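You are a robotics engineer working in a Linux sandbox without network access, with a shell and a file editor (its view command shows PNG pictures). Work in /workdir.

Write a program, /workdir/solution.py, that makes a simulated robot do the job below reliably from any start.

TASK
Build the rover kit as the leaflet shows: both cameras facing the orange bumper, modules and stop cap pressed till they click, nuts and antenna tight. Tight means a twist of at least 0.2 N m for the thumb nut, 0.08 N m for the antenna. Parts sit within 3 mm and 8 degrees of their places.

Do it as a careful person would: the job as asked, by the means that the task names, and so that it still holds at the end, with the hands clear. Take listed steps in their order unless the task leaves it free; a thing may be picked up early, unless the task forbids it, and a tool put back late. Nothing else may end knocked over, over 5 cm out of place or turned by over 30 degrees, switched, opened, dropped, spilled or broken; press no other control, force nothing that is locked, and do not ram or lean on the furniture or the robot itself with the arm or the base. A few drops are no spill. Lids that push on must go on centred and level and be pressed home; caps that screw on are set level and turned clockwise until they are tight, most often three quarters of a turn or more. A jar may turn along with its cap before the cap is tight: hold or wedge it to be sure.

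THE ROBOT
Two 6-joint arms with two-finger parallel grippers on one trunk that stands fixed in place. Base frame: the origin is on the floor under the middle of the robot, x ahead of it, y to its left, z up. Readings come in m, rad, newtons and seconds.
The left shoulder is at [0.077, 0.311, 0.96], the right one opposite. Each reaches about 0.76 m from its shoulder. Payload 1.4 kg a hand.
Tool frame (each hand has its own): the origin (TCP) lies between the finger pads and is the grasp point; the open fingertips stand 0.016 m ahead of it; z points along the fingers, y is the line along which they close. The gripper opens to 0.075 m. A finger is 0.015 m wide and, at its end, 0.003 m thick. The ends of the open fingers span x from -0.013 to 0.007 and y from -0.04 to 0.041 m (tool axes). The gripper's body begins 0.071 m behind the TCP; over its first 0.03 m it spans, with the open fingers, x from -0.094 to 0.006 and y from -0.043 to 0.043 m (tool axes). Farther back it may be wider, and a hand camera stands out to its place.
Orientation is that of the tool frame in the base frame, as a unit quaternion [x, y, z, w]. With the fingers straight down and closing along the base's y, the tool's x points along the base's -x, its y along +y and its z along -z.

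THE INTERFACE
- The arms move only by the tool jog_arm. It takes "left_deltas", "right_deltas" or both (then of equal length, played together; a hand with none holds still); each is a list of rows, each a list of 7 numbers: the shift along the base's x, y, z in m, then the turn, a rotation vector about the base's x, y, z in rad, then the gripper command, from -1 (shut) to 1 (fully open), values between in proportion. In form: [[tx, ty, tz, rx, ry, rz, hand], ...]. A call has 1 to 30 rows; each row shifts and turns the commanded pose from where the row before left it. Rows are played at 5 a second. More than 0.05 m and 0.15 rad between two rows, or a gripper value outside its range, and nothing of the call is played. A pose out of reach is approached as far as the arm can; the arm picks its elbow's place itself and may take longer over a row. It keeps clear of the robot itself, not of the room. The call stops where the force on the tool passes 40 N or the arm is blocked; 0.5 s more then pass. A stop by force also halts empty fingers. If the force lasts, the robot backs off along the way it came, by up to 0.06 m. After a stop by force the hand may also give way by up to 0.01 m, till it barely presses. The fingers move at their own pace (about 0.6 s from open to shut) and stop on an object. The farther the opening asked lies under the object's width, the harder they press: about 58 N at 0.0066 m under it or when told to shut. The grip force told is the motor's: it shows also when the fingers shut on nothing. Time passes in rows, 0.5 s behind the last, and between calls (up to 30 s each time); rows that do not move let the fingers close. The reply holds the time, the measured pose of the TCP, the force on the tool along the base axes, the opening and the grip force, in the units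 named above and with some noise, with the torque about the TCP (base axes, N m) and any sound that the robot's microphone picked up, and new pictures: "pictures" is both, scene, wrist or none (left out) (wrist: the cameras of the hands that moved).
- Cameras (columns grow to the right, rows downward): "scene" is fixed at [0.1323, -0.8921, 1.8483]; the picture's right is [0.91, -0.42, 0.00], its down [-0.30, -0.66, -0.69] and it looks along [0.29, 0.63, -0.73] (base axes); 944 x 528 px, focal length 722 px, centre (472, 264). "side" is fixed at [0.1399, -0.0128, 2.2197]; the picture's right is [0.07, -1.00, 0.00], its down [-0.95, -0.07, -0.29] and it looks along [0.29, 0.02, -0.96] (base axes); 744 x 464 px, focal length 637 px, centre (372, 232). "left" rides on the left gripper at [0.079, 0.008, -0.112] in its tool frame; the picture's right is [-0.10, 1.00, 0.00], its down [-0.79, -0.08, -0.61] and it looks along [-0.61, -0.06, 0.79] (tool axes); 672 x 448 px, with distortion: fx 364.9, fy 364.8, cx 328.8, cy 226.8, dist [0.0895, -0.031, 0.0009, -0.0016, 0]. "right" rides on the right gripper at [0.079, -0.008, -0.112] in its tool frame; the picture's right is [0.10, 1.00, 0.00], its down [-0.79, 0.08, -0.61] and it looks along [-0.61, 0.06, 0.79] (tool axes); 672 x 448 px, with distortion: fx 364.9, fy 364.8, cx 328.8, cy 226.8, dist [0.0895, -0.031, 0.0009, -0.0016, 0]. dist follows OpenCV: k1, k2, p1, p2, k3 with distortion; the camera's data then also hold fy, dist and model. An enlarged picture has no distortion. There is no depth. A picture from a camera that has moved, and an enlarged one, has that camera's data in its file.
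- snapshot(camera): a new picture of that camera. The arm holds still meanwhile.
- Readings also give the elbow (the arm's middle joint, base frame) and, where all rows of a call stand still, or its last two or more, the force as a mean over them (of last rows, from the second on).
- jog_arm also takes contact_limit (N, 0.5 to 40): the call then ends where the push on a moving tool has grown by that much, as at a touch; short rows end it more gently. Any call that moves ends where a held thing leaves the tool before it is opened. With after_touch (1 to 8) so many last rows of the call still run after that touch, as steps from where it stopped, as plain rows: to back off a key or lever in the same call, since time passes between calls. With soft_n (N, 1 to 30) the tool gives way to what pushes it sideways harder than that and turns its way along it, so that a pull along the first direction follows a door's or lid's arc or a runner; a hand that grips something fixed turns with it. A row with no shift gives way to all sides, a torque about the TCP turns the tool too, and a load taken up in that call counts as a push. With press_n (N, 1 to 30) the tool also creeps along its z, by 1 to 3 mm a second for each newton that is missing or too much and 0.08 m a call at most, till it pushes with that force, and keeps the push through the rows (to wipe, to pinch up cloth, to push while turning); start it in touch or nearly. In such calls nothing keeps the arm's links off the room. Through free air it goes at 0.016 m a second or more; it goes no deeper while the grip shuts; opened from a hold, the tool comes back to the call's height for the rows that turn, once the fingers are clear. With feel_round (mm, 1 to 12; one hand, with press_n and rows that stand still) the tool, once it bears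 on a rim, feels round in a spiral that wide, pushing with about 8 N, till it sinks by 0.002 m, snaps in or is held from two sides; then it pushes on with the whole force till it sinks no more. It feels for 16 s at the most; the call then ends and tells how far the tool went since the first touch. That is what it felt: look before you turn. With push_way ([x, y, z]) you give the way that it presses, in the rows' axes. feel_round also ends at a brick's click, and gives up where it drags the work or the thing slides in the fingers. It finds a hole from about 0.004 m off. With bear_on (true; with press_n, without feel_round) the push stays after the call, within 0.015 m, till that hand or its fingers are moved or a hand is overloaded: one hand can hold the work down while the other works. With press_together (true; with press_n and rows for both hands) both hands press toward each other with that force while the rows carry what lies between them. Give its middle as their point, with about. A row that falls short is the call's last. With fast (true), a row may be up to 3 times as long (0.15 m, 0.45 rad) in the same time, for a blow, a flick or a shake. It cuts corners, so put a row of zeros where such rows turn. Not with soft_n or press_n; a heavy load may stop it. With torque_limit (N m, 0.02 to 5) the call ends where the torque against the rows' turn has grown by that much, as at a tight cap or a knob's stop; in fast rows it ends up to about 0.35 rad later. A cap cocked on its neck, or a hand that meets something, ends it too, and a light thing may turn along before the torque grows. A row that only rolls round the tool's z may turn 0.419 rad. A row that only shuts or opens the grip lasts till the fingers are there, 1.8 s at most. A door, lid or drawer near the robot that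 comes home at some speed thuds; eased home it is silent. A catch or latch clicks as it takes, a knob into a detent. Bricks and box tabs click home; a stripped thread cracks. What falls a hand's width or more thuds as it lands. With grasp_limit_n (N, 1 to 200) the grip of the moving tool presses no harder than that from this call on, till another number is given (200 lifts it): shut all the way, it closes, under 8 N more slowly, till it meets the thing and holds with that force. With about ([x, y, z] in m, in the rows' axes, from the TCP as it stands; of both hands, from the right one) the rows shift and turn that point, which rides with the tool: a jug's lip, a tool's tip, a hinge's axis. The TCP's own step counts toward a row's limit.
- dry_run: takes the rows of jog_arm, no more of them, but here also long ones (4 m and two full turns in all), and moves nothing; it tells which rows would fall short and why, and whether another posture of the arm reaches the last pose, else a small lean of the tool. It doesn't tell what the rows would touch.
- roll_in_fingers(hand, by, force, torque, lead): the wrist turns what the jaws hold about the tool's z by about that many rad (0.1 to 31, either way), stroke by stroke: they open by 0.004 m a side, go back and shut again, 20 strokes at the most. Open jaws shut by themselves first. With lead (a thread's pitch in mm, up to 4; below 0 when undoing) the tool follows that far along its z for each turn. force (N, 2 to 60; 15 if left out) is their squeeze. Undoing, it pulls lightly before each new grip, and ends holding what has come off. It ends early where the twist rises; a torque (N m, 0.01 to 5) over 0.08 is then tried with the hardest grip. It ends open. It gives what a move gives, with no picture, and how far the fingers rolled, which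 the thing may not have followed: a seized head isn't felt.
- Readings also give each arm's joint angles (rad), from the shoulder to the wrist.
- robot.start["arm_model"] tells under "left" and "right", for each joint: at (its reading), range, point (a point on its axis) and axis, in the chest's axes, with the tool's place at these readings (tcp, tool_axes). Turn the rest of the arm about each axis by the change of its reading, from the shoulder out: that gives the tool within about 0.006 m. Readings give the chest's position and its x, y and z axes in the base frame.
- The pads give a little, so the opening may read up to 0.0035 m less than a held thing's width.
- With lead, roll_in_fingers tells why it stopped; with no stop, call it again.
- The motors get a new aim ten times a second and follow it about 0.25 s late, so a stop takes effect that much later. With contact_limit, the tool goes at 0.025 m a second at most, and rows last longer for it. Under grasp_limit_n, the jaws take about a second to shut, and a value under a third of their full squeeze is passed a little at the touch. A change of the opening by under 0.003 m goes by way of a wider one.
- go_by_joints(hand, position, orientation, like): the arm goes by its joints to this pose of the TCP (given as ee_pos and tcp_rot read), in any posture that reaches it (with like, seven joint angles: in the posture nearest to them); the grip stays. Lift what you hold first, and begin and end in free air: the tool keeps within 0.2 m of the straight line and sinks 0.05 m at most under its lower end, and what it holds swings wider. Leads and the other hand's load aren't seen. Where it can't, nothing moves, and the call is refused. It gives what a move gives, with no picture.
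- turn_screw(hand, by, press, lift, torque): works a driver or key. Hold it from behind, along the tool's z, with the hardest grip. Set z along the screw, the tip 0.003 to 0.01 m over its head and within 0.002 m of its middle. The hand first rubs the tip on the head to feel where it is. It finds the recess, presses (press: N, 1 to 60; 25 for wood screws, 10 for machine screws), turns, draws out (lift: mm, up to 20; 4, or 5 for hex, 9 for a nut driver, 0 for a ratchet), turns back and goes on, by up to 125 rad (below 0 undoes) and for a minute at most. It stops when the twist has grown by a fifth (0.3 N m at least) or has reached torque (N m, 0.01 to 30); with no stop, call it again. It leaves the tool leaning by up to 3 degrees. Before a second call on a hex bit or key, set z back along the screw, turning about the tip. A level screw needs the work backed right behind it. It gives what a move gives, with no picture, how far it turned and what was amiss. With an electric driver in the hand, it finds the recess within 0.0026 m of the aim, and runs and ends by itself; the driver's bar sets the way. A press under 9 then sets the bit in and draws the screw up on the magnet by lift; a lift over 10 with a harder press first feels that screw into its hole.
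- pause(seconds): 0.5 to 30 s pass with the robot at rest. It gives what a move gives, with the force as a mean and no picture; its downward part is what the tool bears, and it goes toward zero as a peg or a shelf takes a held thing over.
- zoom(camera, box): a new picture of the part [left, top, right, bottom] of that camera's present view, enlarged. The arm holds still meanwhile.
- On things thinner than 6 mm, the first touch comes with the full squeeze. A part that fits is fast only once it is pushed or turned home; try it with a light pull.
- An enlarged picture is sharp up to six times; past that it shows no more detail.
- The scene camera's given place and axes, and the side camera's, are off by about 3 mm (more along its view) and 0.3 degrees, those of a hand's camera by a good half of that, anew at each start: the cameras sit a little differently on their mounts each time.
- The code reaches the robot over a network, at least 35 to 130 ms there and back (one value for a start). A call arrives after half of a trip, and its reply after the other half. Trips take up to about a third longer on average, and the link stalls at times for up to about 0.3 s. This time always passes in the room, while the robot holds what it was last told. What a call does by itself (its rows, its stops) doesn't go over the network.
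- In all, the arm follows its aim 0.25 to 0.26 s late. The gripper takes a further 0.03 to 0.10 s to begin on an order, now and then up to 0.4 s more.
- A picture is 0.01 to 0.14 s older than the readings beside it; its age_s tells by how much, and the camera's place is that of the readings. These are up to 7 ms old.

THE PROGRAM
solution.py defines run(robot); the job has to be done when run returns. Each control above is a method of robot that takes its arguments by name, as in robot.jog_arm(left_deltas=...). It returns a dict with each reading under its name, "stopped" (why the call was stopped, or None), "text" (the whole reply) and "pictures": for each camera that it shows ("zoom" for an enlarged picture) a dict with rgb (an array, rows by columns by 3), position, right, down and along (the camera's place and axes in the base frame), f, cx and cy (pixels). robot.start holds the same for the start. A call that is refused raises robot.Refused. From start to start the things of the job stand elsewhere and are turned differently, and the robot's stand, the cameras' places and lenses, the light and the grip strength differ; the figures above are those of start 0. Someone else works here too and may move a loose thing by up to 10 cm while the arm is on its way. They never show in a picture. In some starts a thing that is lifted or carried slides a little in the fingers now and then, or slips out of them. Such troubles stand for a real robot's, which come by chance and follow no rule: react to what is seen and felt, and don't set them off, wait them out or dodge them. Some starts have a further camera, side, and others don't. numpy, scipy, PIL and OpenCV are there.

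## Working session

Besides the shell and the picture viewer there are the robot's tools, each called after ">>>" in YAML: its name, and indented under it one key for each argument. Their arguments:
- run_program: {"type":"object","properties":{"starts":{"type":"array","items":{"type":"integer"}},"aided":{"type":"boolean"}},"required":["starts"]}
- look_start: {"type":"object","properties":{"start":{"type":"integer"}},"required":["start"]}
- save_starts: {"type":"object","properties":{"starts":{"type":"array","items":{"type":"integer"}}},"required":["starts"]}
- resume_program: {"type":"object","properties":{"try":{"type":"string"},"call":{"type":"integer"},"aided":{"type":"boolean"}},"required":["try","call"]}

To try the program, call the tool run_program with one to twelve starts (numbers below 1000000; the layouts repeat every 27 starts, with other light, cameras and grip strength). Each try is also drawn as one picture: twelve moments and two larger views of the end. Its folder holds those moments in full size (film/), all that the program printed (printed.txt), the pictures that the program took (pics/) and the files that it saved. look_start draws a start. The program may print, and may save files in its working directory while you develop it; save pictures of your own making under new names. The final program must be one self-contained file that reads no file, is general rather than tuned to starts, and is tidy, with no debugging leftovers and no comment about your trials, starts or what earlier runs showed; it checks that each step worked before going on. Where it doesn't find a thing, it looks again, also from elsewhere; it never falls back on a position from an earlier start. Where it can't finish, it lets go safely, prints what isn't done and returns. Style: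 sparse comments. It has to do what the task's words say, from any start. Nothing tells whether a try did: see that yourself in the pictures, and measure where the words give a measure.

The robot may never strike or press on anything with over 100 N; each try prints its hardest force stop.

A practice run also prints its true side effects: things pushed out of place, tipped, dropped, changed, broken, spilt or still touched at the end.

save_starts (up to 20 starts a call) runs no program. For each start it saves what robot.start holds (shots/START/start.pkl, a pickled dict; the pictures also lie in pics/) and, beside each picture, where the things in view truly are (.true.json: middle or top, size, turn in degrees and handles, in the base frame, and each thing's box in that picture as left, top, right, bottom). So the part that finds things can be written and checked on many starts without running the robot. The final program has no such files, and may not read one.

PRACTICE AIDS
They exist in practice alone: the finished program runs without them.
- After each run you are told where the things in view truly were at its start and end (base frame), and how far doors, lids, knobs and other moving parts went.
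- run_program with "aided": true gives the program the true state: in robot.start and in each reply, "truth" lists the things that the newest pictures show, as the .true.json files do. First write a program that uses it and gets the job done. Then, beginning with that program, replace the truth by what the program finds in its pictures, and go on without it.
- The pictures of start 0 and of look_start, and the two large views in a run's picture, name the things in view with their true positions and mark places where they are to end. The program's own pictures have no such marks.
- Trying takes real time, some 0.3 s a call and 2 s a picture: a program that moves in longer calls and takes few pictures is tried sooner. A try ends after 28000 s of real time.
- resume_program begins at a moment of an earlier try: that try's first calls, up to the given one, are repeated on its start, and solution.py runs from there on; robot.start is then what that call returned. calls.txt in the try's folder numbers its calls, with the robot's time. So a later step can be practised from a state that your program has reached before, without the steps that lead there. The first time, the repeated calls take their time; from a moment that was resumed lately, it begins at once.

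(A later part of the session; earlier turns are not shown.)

```bash
cd /workdir; grep -v "move n" runs/025_start26/printed.txt | cut -c1-220 | head -40; grep -E "stereo|stere " runs/025_start21/printed.txt | cut -c1-220 | head -20
```

```text
7/8   confirm base scene True at 640 -46 740 yaw -91 | v7:0.68/714 v7:0.69/712 v7:0.53/689
8/8   confirm plywood deck scene True at 660 172 756 yaw -94 | v8:0.78/403
9/8   confirm top deck scene True at 659 -260 756 yaw -91 | v9:0.67/428
10/8   confirm rack scene True at 451 -86 740 yaw -91 | v10:0.76/522
11/8   confirm computer scene True at 609 327 740 yaw -103 | v11:0.81/136
12/8   confirm battery scene True at 460 207 740 yaw -119 | v12:0.72/113
14/8   confirm driver scene True at 476 295 740 yaw -83 | v13:0.17/98 v14:0.85/57
15/8   confirm stereo camera scene True at 510 -202 740 yaw -87 | v15:0.78/236 v15:0.77/142
15/8   confirm lidar scene False at 2000 0 0 yaw 0 | 
16/8   confirm stop cap scene True at 513 -308 740 yaw -90 | v16:0.81/52
17/8   confirm nut scene True at 556 -416 740 yaw -90 | v17:0.77/57
18/8   confirm nut scene True at 442 -360 740 yaw -90 | v18:0.78/58
24/8   confirm nut scene False at 2000 0 0 yaw 0 | v19:0.20/57 v20:0.25/55 v21:0.17/53 v22:0.27/55 v23:0.26/55 v24:0.36/54
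28/23 > REVIEW
31/28   calibrate left v27 base 0.68/265 plywo 0.72/174 rack 0.55/55 short 0.86/32 compu 0.83/51 batte 0.80/80 drive 0.85/62
31/28   calibrate left v28 base 0.67/270
31/28   calibrate left v28 plywo 0.72/174
31/28   calibrate left v28 
31/28   calibrate left v28 rack 0.56/55 short 0.86/32
31/28   calibrate left v28 compu 0.82/51
31/28   calibrate left v28 batte 0.80/80
31/28   calibrate left v28 drive 0.86/62
31/28   calibrate left v28 
31/28   calibrate left v28 
31/28   calibrate left v28 
31/28   calibrate left v28 
31/28   calibrate left v28 
31/28   calibrate left v28 
31/28   calibrate left v31 base 0.71/520 plywo 0.77/113 top d 0.67/102 rack 0.73/133 long  0.78/29 long  0.77/39 long  0.80/33 anten 0.84/46 mast 0.68/62 stere 0.68/91 lidar 0.36/26
31/28   offsets [-0.3  0.3  0.1  2.3  1.5 -0.1]
35/34 > REVIEW
38/41   calibrate right v34 base 0.72/294 plywo 0.70/31 top d 0.75/194 rack 0.68/131 long  0.69/49 long  0.76/45 anten 0.87/62 mast 0.72/89 stere 0.70/82 stop  0.78/26 nut 0.78/30
38/41   calibrate right v35 base 0.73/294
38/41   calibrate right v35 plywo 0.73/29
38/41   calibrate right v35 top d 0.74/194
38/41   calibrate right v35 rack 0.68/135 long  0.71/48 long  0.76/45 anten 0.87/62 mast 0.72/89
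38/41   calibrate right v35 
38/41   calibrate right v35 
38/41   calibrate right v35 
38/41   calibrate right v35 stere 0.73/83
14/8   confirm stereo camera scene True at 455 -190 740 yaw 88 | v14:0.70/276 v14:0.78/174
26/28   calibrate left v26 base 0.73/478 top d 0.67/116 rack 0.71/105 long  0.73/41 long  0.74/32 long  0.76/28 anten 0.81/40 mast 0.73/75 stere 0.70/37 lidar 0.72/27
33/38   calibrate right v29 base 0.65/249 top d 0.74/167 rack 0.73/103 anten 0.86/49 mast 0.73/90 stere 0.75/84 nut 0.86/26 nut 0.81/31 nut 0.85/32
33/38   calibrate right v30 stere 0.75/85
33/38 PART stereo camera 454.5 -189.8 740.0 87.8
221/340 ==== checkpoint 8 stereo camera
221/340 PLAN stereo camera 0.10 1.9s
225/364   track v[225] x1 all 0.81 stere 0.84/116 | moved 0.3 -0.3 -0.0 -0.0 0.0 -0.2 deck -0.0
235/380   track v[234, 235] x13 all 0.67 rack 0.49/44 stere 0.62/283 | moved -0.4 0.3 0.1 0.1 -0.2 0.3 deck -0.0 | off 0.6 0.6 23.0 0.2 -0.4 0.2
240/402 PLAN stereo camera 0.96 right tilt 44 head -57 0.1s
244/411   track v[244] x1 all 0.79 stere 0.80/125 | moved 0.4 0.3 0.0 -0.0 0.0 0.3 deck -0.0 | off -0.6 -0.7 0.0 -0.0 0.0 0.3
254/438   track v[253, 254] x13 all 0.73 base 0.78/291 stere 0.56/269 | moved 0.3 -0.4 0.0 -0.2 -0.7 -0.2 deck -0.0 | off 1.0 0.5 28.7 0.0 -1.0 -0.2
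258/458   track v[257, 258] x13 all 0.71 base 0.76/376 stere 0.55/283 | moved -0.4 -1.2 -1.6 -0.1 0.1 -0.0 deck -0.0 | off -0.2 0.0 13.4 0.3 -0.1 0.0
262/474   track v[261, 262] x13 all 0.70 base 0.73/442 stere 0.54/283 | moved 0.4 -1.3 0.0 0.0 -0.1 -0.2 deck 0.0 | off 0.7 -2.7 12.0 -0.2 0.0 -0.2
268/494   track v[267, 268] x13 all 0.71 base 0.75/418 stere 0.55/284 | moved -0.5 0.3 0.3 -0.0 -0.1 0.1 deck 0.1 | off -0.3 -0.3 2.4 -0.3 0.0 0.2
276/520   track v[275, 276] x7 all 0.71 base 0.77/426 stere 0.55/336 | moved 0.4 -0.2 3.4 -0.3 -0.4 0.1 deck 0.1 | off 0.0 0.2 1.2 -0.2 -0.3 0.4
284/546   track v[284] x7 all 0.71 base 0.80/116 stere 0.43/198 | moved 0.0 0.0 0.0 0.0 0.0 0.0 deck 0.1 | off 0.0 0.2 1.2 -0.2 -0.3 0.4
288/580   track v[288] x4 all 0.53 base 0.67/305 plywo 0.31/261 batte 0.38/17 drive 0.25/13 stere 0.25/131 | moved -0.5 -0.3 -0.0 0.0 -0.0 -0.1
292/592   track v[292] x4 all 0.50 base 0.72/277 plywo 0.32/227 stere 0.13/140 | moved 0.2 -0.1 -0.0 -0.0 0.0 0.1
302/609   track v[301, 302] x1 all 0.72 base 0.74/423 drive 0.49/34 stere 0.48/211 | moved -4.8 -0.3 0.0 -0.0 0.0 -5.5
```

>>> save_starts:
  starts: [17,18,19,20,21,22,23,24,25,26,59]

```text
shots/17: start.pkl, pics/000_scene.true.json, pics/000_right.true.json, pics/000_left.true.json, pics/000_side.true.json
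shots/18: start.pkl, pics/000_scene.true.json, pics/000_right.true.json, pics/000_left.true.json, pics/000_side.true.json
shots/19: start.pkl, pics/000_scene.true.json, pics/000_right.true.json, pics/000_left.true.json, pics/000_side.true.json
shots/20: start.pkl, pics/000_scene.true.json, pics/000_right.true.json, pics/000_left.true.json, pics/000_side.true.json
shots/21: start.pkl, pics/000_scene.true.json, pics/000_right.true.json, pics/000_left.true.json, pics/000_side.true.json
shots/22: start.pkl, pics/000_scene.true.json, pics/000_right.true.json, pics/000_left.true.json, pics/000_side.true.json
shots/23: start.pkl, pics/000_scene.true.json, pics/000_right.true.json, pics/000_left.true.json, pics/000_side.true.json
shots/24: start.pkl, pics/000_scene.true.json, pics/000_right.true.json, pics/000_left.true.json, pics/000_side.true.json
shots/25: start.pkl, pics/000_scene.true.json, pics/000_right.true.json, pics/000_left.true.json, pics/000_side.true.json
shots/26: start.pkl, pics/000_scene.true.json, pics/000_right.true.json, pics/000_left.true.json, pics/000_side.true.json
shots/59: start.pkl, pics/000_scene.true.json, pics/000_right.true.json, pics/000_left.true.json, pics/000_side.true.json
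```

```bash
cd /workdir; for s in 20 59; do echo "### $s"; awk '/checkpoint 10 computer/,/checkpoint 11/' runs/025_start$s/printed.txt | cut -c1-260 | head -42; done; grep -A12 "> DRAG" runs/025_start{23,25}/printed.txt | grep -E "push|track" | cut -c1-200
```

```text
### 20
316/516 ==== checkpoint 10 computer
316/516 PLAN computer 0.10 1.2s
316/516 > DRAG
319/532   track v[319] x1 all 0.83 compu 0.83/129 | moved -0.1 1.1 -0.0 -0.0 -0.0 0.1
320/533     l move n 3 err 1.6 0.4 0.9 0.2 -0.3 0.1 w 40.7 e -48
321/535     l move n 3 err -0.6 -0.5 -2.4 0.0 0.1 -0.0 push [ 0  0 -4] F [-10.6, -2.1, 5.2] M [-0.04, -0.15, 0.01] w 40.7 e -47
322/538     l move n 12 err -21.8 -2.3 -24.3 -0.8 5.1 -0.5 push [-2.5 -0.4 -4. ] F [1.0, 0.2, 1.2] M [-0.03, -0.09, -0.09] w 40.7 e 1
323/539     l move n 2 err -0.0 -0.0 0.7 0.1 -0.2 0.3 push [0 0 0] F [5.9, 1.0, -1.9] M [0.0, 0.11, -0.03] w 40.7 e 1
324/541     l move n 6 err -0.2 -0.1 -0.8 0.1 -0.3 -0.0 w 40.7 e 1
326/542   track v[326] x4 all 0.07 compu 0.07/129 | moved 0.0 0.0 0.0 0.0 0.0 0.0
the computer is not where it was
326/542 > RECOVER
328/553 > REVIEW
333/554   confirm computer scene True at 732 414 740 yaw -88 | v333:0.69/123
334/554   track v[334] x1 all 0.72 base 0.70/17 compu 0.70/125 | moved -0.0 -1.2 2.1 0.8 0.9 0.2
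334/554   spot computer None True
334/554 PLAN computer 0.10 1.1s
334/554 > DRAG
337/572   track v[337] x1 all 0.82 compu 0.82/131 | moved -0.0 1.7 -1.2 -0.3 -0.7 0.2
338/574     l move n 3 err -1.3 -0.3 -3.4 -0.0 0.1 -0.2 w 40.7 e -45
339/575     l move n 3 err -2.1 1.1 -1.8 0.0 0.8 0.1 push [ 0  0 -4] F [1.1, 0.7, 3.7] M [0.13, 0.04, 0.0] w 40.7 e -46
340/578     l move n 12 err -20.2 -1.9 -24.4 -0.5 5.4 -0.4 push [-2.5 -0.4 -4. ] F [4.9, 1.1, -1.9] M [-0.06, -0.04, -0.03] w 40.7 e 2
341/579     l move n 2 err -0.6 0.5 0.9 0.2 0.1 0.2 push [0 0 0] F [6.7, -0.6, -3.4] M [0.03, 0.11, 0.02] w 40.7 e 2
342/581     l move n 6 err 1.4 0.2 0.4 0.1 -0.1 0.1 w 40.7 e 1
344/582   track v[344] x4 all 0.08 compu 0.08/127 | moved 0.0 0.0 0.0 0.0 0.0 0.0
the computer is not where it was
344/582 > RECOVER
345/588 > REVIEW
350/589   confirm computer scene True at 732 414 740 yaw -88 | v350:0.69/123
351/589   track v[351] x1 all 0.73 base 0.77/16 compu 0.70/125 | moved 0.0 -1.2 2.0 0.9 0.8 0.1
351/589   spot computer None True
351/589 PLAN computer 0.10 1.1s
351/589 > DRAG
354/605   track v[354] x1 all 0.82 compu 0.82/131 | moved -0.2 1.8 -1.0 -0.4 -0.6 0.3
355/607     l move n 3 err -0.7 -0.8 -1.5 -0.1 0.2 -0.2 w 40.7 e -45
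356/608     l move n 3 err -1.3 0.7 -2.5 0.3 0.5 0.1 push [ 0  0 -4] F [-3.4, -0.1, 3.5] M [0.06, -0.03, -0.06] w 40.7 e -46
357/612     l move n 12 err -21.2 -0.5 -24.3 -0.5 5.4 -0.1 push [-2.5 -0.4 -4. ] F [4.4, 0.2, -0.7] M [-0.02, 0.02, 0.0] w 40.7 e 2
358/613     l move n 2 err 1.3 -0.2 0.6 0.0 -0.3 -0.0 push [0 0 0] F [1.7, -0.1, -1.2] M [-0.01, -0.06, 0.01] w 40.7 e 2
359/615     l move n 6 err 1.1 -0.1 0.5 0.2 -0.1 -0.1 w 40.7 e 1
361/616   track v[361] x4 all 0.26 compu 0.26/134 | moved 0.0 0.0 0.0 0.0 0.0 0.0
the computer is not where it was
361/616 > RECOVER
### 59
480/828 ==== checkpoint 10 computer
480/828 PLAN computer 0.10 1.2s
480/828 > DRAG
483/856   track v[483] x1 all 0.76 compu 0.76/122 | moved 0.2 -0.0 0.0 0.0 -0.0 0.6
484/858     l move n 4 err 0.8 0.8 1.1 0.1 0.1 -0.2 w 40.6 e -40
485/859     l move n 3 err 0.8 1.4 -2.9 0.2 -0.6 0.2 push [ 0  0 -4] F [-4.7, -0.6, 6.1] M [0.0, -0.04, 0.03] w 40.6 e -39
486/861    >> jog_arm [] stopped in row 7 (left hand): the force on the tool passed its limit at 40 N (the readings are from after the stop); the commanded pose is now the measured one
486/861     l move n 17 err 120.3 53.4 -22.5 -1.9 3.0 -28.3 push [-2.3 -1.  -4. ] F [-4.3, -0.6, 0.6] M [-0.02, -0.05, -0.01] w 40.6 e -19
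487/862     l move n 2 err -0.0 -0.5 -0.1 0.1 0.0 -0.0 push [0 0 0] F [0.1, 0.7, 0.2] M [-0.01, -0.09, -0.01] w 40.6 e -19
488/864     l move n 6 err -4.0 -2.0 -6.2 -0.2 1.5 -0.0 w 40.6 e -20
489/865     l move n 1 err -2.4 -1.5 -2.2 0.0 0.7 -0.1 w 40.6 e -19
491/866   track v[491] x4 all 0.77 compu 0.77/133 | moved 48.1 22.0 -0.0 -0.0 0.0 -8.3
491/866 PLAN computer 0.10 1.1s
491/866 > DRAG
494/889   track v[494] x1 all 0.77 compu 0.77/120 | moved -1.1 -0.9 -0.0 -0.0 -0.0 0.7
495/891     l move n 4 err -0.8 1.4 0.4 0.3 0.6 0.0 w 40.6 e -39
496/892     l move n 3 err 2.2 -0.1 -1.5 0.1 -0.6 -0.0 push [ 0  0 -4] F [7.9, 1.7, 3.5] M [0.0, 0.07, 0.0] w 40.6 e -39
497/896     l move n 16 err -24.5 -4.0 -24.1 -1.2 6.4 -1.1 push [-2.3 -1.  -4. ] F [2.5, -0.1, 1.5] M [-0.01, 0.02, 0.0] w 40.5 e 18
498/897     l move n 2 err -1.5 -1.1 0.2 -0.5 -0.1 -0.0 push [0 0 0] F [-0.5, 0.8, -0.7] M [-0.02, -0.03, 0.01] w 40.7 e 19
499/899     l move n 6 err -1.7 -1.2 -0.2 -0.5 -0.0 -0.0 w 40.7 e 18
501/900   track v[501] x4 all 0.18 compu 0.18/122 | moved 0.0 0.0 0.0 0.0 0.0 0.0
the computer is not where it was
501/900 > RECOVER
503/912 > REVIEW
507/913   confirm computer scene False at 537 342 740 yaw -80 | 
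508/913   track v[508] x4 all 0.06 rack 0.33/29 compu 0.00/134 | moved 0.0 0.0 0.0 0.0 0.0 0.0
509/913   track v[509] x3 all 0.74 base 0.71/310 compu 0.81/63 | moved 2.8 -7.3 -17.0 0.4 -1.2 0.6
509/913   spot computer None True
509/913 PLAN computer 0.10 1.3s
509/913 > DRAG
509/913 > RELAY
the computer is out of reach
509/913 > RECOVER
509/913 > REVIEW
513/913   track v[513] x1 all 0.75 base 0.72/311 top d 0.49/27 compu 0.82/60 | moved 0.1 -0.1 -0.1 0.0 -0.0 -0.0
513/913   spot computer None True
513/913 PLAN computer 0.10 1.4s
513/913 > DRAG
513/913 > RELAY
the computer is out of reach
513/913 > RECOVER
513/913 > REVIEW
runs/025_start23/printed.txt-321/552   track v[321] x1 all 0.83 compu 0.83/130 | moved 1.1 0.5 0.0 -0.0 -0.0 0.3
runs/025_start23/printed.txt-323/554     l move n 3 err 1.7 1.1 -1.9 0.0 -0.7 0.3 push [ 0  0 -4] F [8.1, 2.1, 3.1] M [-0.02, 0.06, 0.0] w 40.9 e -41
runs/025_start23/printed.txt-324/558     l move n 13 err -21.8 -2.2 -24.0 -0.7 5.2 -0.0 push [-2.5 -0.4 -4. ] F [4.8, 1.6, -0.1] M [-0.03, -0.06, -0.05] w 40.9 e 8
runs/025_start23/printed.txt-325/559     l move n 2 err 0.3 0.2 0.1 0.0 -0.6 0.2 push [0 0 0] F [1.9, -0.2, -0.8] M [0.01, -0.02, -0.01] w 40.9 e 8
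runs/025_start23/printed.txt-328/562   track v[328] x4 all 0.16 compu 0.16/118 | moved 0.0 0.0 0.0 0.0 0.0 0.0
runs/025_start23/printed.txt-336/574   track v[336] x1 all 0.84 compu 0.84/140 | moved -0.1 0.1 0.4 0.3 0.2 0.1
runs/025_start23/printed.txt-339/591   track v[339] x1 all 0.83 compu 0.83/130 | moved 0.9 -0.2 -0.2 -0.2 -0.2 -0.3
runs/025_start23/printed.txt-341/594     l move n 3 err -0.6 0.6 -1.9 0.2 0.0 -0.2 push [ 0  0 -4] F [3.8, 1.0, 4.1] M [0.02, 0.02, 0.0] w 40.9 e -38
runs/025_start23/printed.txt-342/597     l move n 12 err -24.6 -1.0 -24.0 -0.3 5.7 -0.4 push [-2.5 -0.4 -4. ] F [2.5, 1.5, -0.2] M [-0.04, -0.09, -0.02] w 40.9 e 9
runs/025_start23/printed.txt-343/598     l move n 2 err -1.5 -0.3 0.3 -0.1 -0.4 0.1 push [0 0 0] F [2.2, -0.1, -1.9] M [0.0, -0.03, 0.05] w 40.9 e 9
runs/025_start23/printed.txt-346/601   track v[346] x4 all 0.04 compu 0.04/130 | moved 0.0 0.0 0.0 0.0 0.0 0.0
runs/025_start23/printed.txt-353/608   track v[353] x1 all 0.84 compu 0.84/139 | moved -0.2 0.1 0.4 0.3 0.2 0.1
runs/025_start23/printed.txt-356/624   track v[356] x1 all 0.83 compu 0.83/129 | moved 1.0 -0.0 -0.1 -0.2 -0.3 -0.2
runs/025_start23/printed.txt-358/627     l move n 3 err -2.1 0.5 -1.9 0.2 0.7 -0.0 push [ 0  0 -4] F [4.5, 1.9, 4.5] M [0.0, 0.01, -0.01] w 40.9 e -36
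runs/025_start23/printed.txt-359/630     l move n 12 err -22.9 -1.8 -23.6 -0.6 5.9 -0.3 push [-2.5 -0.4 -4. ] F [3.4, 1.1, -0.8] M [-0.04, -0.12, -0.07] w 40.8 e 8
runs/025_start23/printed.txt-360/631     l move n 2 err -0.3 -0.8 0.7 0.1 -0.0 0.0 push [0 0 0] F [2.0, 1.0, -1.5] M [-0.01, -0.01, 0.02] w 40.8 e 8
runs/025_start23/printed.txt-363/634   track v[363] x4 all 0.04 compu 0.04/132 | moved 0.0 0.0 0.0 0.0 0.0 0.0
runs/025_start23/printed.txt-370/641   track v[370] x1 all 0.84 compu 0.84/139 | moved -0.2 0.1 0.4 0.3 0.2 0.1
runs/025_start23/printed.txt-373/657   track v[373] x1 all 0.82 compu 0.82/108 | moved 0.8 0.3 -0.4 -0.3 -0.2 -0.1
runs/025_start23/printed.txt-375/660     l move n 3 err -1.7 0.7 -2.7 0.2 0.7 -0.0 push [ 0  0 -4] F [-8.7, -2.2, 6.2] M [0.05, -0.05, -0.02] w 40.8 e -35
runs/025_start23/printed.txt-376/663     l move n 12 err -23.3 -2.5 -24.3 -0.4 5.8 -0.6 push [-2.5 -0.4 -4. ] F [1.7, 1.3, 2.4] M [-0.03, 0.0, -0.08] w 40.8 e 8
runs/025_start23/printed.txt-377/664     l move n 2 err -0.4 -0.0 0.9 0.0 -0.3 0.1 push [0 0 0] F [-0.2, 0.3, -1.3] M [-0.02, -0.08, -0.01] w 40.8 e 8
runs/025_start23/printed.txt-380/667   track v[380] x4 all 0.15 compu 0.15/138 | moved 0.0 0.0 0.0 0.0 0.0 0.0
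runs/025_start23/printed.txt-387/674   track v[387] x1 all 0.84 compu 0.84/139 | moved -0.2 0.2 0.4 0.4 0.2 0.1
runs/025_start23/printed.txt-390/690   track v[390] x1 all 0.83 compu 0.83/111 | moved 0.7 0.5 -0.4 -0.3 -0.2 -0.1
runs/025_start23/printed.txt-392/693     l move n 3 err -2.0 0.3 -2.2 0.0 0.6 -0.1 push [ 0  0 -4] F [-1.2, -0.7, 5.1] M [0.06, 0.03, -0.01] w 40.8 e -33
runs/025_start23/printed.txt-393/696     l move n 12 err -23.3 -1.6 -23.9 -0.5 5.7 -0.5 push [-2.5 -0.4 -4. ] F [4.2, 0.4, 0.3] M [-0.04, 0.04, -0.02] w 40.8 e 8
runs/025_start23/printed.txt-394/697     l move n 2 err -2.0 -0.1 0.6 -0.0 0.2 0.0 push [0 0 0] F [0.7, 0.1, -1.1] M [-0.01, -0.04, 0.01] w 40.8 e 9
runs/025_start23/printed.txt-397/700   track v[397] x4 all 0.30 compu 0.30/129 | moved 0.0 0.0 0.0 0.0 0.0 0.0
runs/025_start23/printed.txt-404/707   track v[404] x1 all 0.84 compu 0.84/139 | moved -0.3 0.2 0.5 0.4 0.1 0.1
runs/025_start23/printed.txt-407/723   track v[407] x1 all 0.83 compu 0.83/95 | moved 0.9 -0.1 -0.5 -0.3 -0.2 -0.2
runs/025_start23/printed.txt-409/726     l move n 3 err -0.9 -0.1 -1.4 0.0 0.3 -0.0 push [ 0  0 -4] F [7.2, 0.9, 2.7] M [0.06, 0.04, 0.05] w 40.8 e -31
runs/025_start23/printed.txt-410/729     l move n 11 err -21.3 -1.8 -24.1 -0.6 5.6 -0.7 push [-2.5 -0.4 -4. ] F [4.0, 0.9, -0.1] M [-0.05, -0.03, -0.01] w 40.8 e 8
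runs/025_start23/printed.txt-411/730     l move n 2 err -0.2 -0.3 0.5 -0.1 -0.2 0.1 push [0 0 0] F [0.2, 0.4, -0.4] M [0.0, -0.03, -0.03] w 40.8 e 8
runs/025_start23/printed.txt-414/733   track v[414] x4 all 0.15 compu 0.15/138 | moved 0.0 0.0 0.0 0.0 0.0 0.0
runs/025_start23/printed.txt-421/739   track v[421] x1 all 0.84 compu 0.84/139 | moved -0.3 0.2 0.5 0.4 0.1 0.1
runs/025_start23/printed.txt-424/758   track v[424] x1 all 0.84 compu 0.84/137 | moved 1.5 0.1 -0.2 -0.3 -0.4 -0.3
runs/025_start23/printed.txt-426/761     l move n 3 err -1.6 -0.2 -2.6 -0.0 0.4 0.0 push [ 0  0 -4] F [-9.3, -2.9, 5.4] M [0.2, -0.09, 0.04] w 40.6 e -51
runs/025_start23/printed.txt-427/765     l move n 11 err -4.0 -0.4 -1.2 0.2 1.0 -0.0 push [-2.5 -0.4 -4. ] F [3.1, 0.1, 4.2] M [-0.04, -0.06, -0.04] w 40.7 e -2
runs/025_start23/printed.txt-428/766     l move n 2 err 1.6 0.3 1.8 0.1 -0.7 0.2 push [0 0 0] F [1.6, 0.3, 0.0] M [0.01, 0.01, -0.02] w 40.7 e -2
runs/025_start23/printed.txt-431/769   track v[431] x1 all 0.87 compu 0.87/95 | moved -1.3 0.9 0.2 0.1 -0.1 0.2
runs/025_start23/printed.txt-434/776   track v[434] x1 all 0.66 base 0.48/118 compu 0.83/100 | moved -0.5 1.7 0.1 -0.0 0.0 0.1
runs/025_start25/printed.txt-336/557   track v[336] x1 all 0.84 compu 0.84/132 | moved 0.2 -0.5 0.0 0.0 -0.0 0.3
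runs/025_start25/printed.txt-338/560     l move n 3 err -0.3 0.5 -1.6 -0.0 0.1 0.1 push [ 0  0 -4] F [2.5, 0.4, 4.9] M [-0.02, 0.03, -0.01] w 40.9 e -34
runs/025_start25/printed.txt-339/563     l move n 11 err -17.8 -1.7 -23.9 -1.0 4.6 -0.5 push [-2.4 -0.9 -4. ] F [4.4, 1.1, -0.1] M [-0.08, -0.02, -0.02] w 41.0 e 2
runs/025_start25/printed.txt-340/564     l move n 2 err 0.1 0.1 0.6 -0.1 -0.1 0.2 push [0 0 0] F [-0.3, -0.3, 0.2] M [-0.02, 0.01, 0.0] w 40.9 e 2
runs/025_start25/printed.txt-343/567   track v[343] x4 all 0.25 compu 0.25/134 | moved 0.0 0.0 0.0 0.0 0.0 0.0
runs/025_start25/printed.txt-351/579   track v[351] x1 all 0.85 compu 0.85/140 | moved -0.1 0.1 0.2 0.2 0.4 0.0
runs/025_start25/printed.txt-354/595   track v[354] x1 all 0.82 compu 0.82/128 | moved 0.9 -1.2 -0.1 -0.1 -0.3 -0.0
runs/025_start25/printed.txt-356/598     l move n 3 err -0.4 0.0 -1.7 -0.1 0.1 -0.2 push [ 0  0 -4] F [-7.6, -1.2, 4.7] M [0.11, -0.07, 0.01] w 40.9 e -30
runs/025_start25/printed.txt-357/601     l move n 11 err -21.9 -3.3 -24.0 -1.1 5.2 -0.9 push [-2.4 -0.8 -4. ] F [-2.0, 1.7, 1.2] M [0.0, -0.09, -0.05] w 41.0 e 4
runs/025_start25/printed.txt-358/602     l move n 2 err 0.1 0.4 0.4 0.1 -0.4 0.1 push [0 0 0] F [0.7, -0.2, 0.5] M [-0.07, -0.04, -0.03] w 40.9 e 4
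runs/025_start25/printed.txt-361/605   track v[361] x4 all 0.25 compu 0.25/139 | moved 0.0 0.0 0.0 0.0 0.0 0.0
runs/025_start25/printed.txt-368/612   track v[368] x1 all 0.85 compu 0.85/140 | moved -0.1 0.1 0.2 0.3 0.3 0.1
runs/025_start25/printed.txt-371/628   track v[371] x1 all 0.85 compu 0.85/138 | moved -0.1 -1.7 0.1 -0.2 -0.4 -0.5
runs/025_start25/printed.txt-373/631     l move n 3 err -1.2 0.3 -0.6 0.0 0.1 -0.1 push [ 0  0 -4] F [5.5, 1.2, 3.6] M [0.05, 0.05, 0.03] w 40.9 e -45
runs/025_start25/printed.txt-374/635     l move n 10 err -3.1 -1.7 -0.6 -0.1 0.7 -0.6 push [-2.4 -0.8 -4. ] F [0.3, 1.4, 3.5] M [0.05, -0.04, -0.07] w 40.9 e -7
runs/025_start25/printed.txt-375/636     l move n 2 err 0.4 1.1 1.3 0.3 -0.5 0.2 push [0 0 0] F [0.2, 0.8, -0.2] M [0.04, -0.06, 0.02] w 40.9 e -6
runs/025_start25/printed.txt-378/638   track v[378] x1 all 0.86 compu 0.86/98 | moved -0.3 -0.1 0.3 0.0 -0.1 0.3
runs/025_start25/printed.txt-381/646   track v[381] x1 all 0.67 base 0.46/132 compu 0.83/102 | moved 0.1 2.1 0.5 -0.1 -0.0 -0.1
```

View /workdir/shots/26/pics/000_side.png

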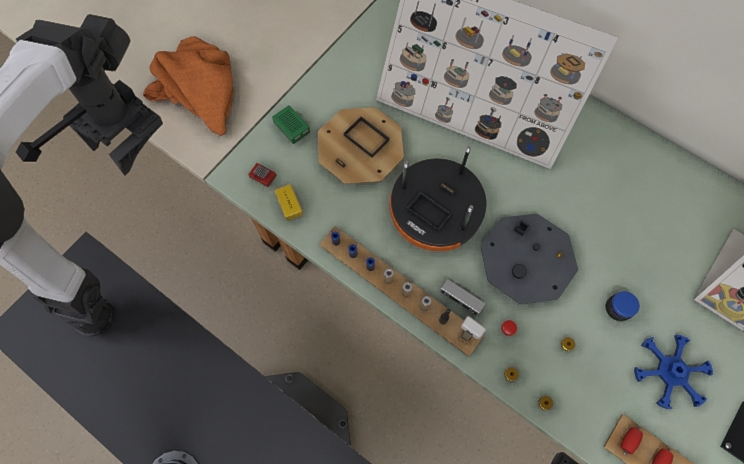

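```bash
cd /workdir; wc -l src/*.py; ls dev | head -80; ls runs | tail -15
```

```text
   359 src/a_geom.py
    82 src/b_models.py
   307 src/c_vision.py
   205 src/d_arm.py
   212 src/e_rig.py
   179 src/f_grips.py
   250 src/g_find.py
   397 src/h_work.py
   153 src/i_job.py
  2144 total
an3.py
an5.py
an6.py
an7.py
an8.py
base0.py
batch.py
bundle.py
ck.py
ck.sh
dv.py
e1.py
e10.py
e11.py
e12.py
e13.py
e14.py
e15.py
e16.py
e2.py
e3.py
e4.py
e5.py
e6.py
e7.py
e8.py
e9.py
ed.py
kin0.py
kin1.py
lk.py
mk.sh
mock.py
mockall.sh
mont.py
ms.sh
p1.py
p2.py
p3.py
p4.py
p5.py
p6.py
p7.py
res.py
rs.sh
sc.py
src_012
src_024
src_025
src_ctx5
src_ctx7a
src_ctx9a
stop.py
t1.py
t10.py
t11.py
t12.py
t13.py
t14.py
t15.py
t16.py
t17.py
t18.py
t19.py
t2.py
t20.py
t21.py
t22.py
t23.py
t24.py
t3.py
t30.py
t31.py
t32.py
t4.py
t40.py
t41.py
t42.py
t43.py
t44.py
024_start37
024_start39
024_start41
025_start17
025_start18
025_start19
025_start20
025_start21
025_start22
025_start23
025_start24
025_start25
025_start26
025_start56
025_start59
```

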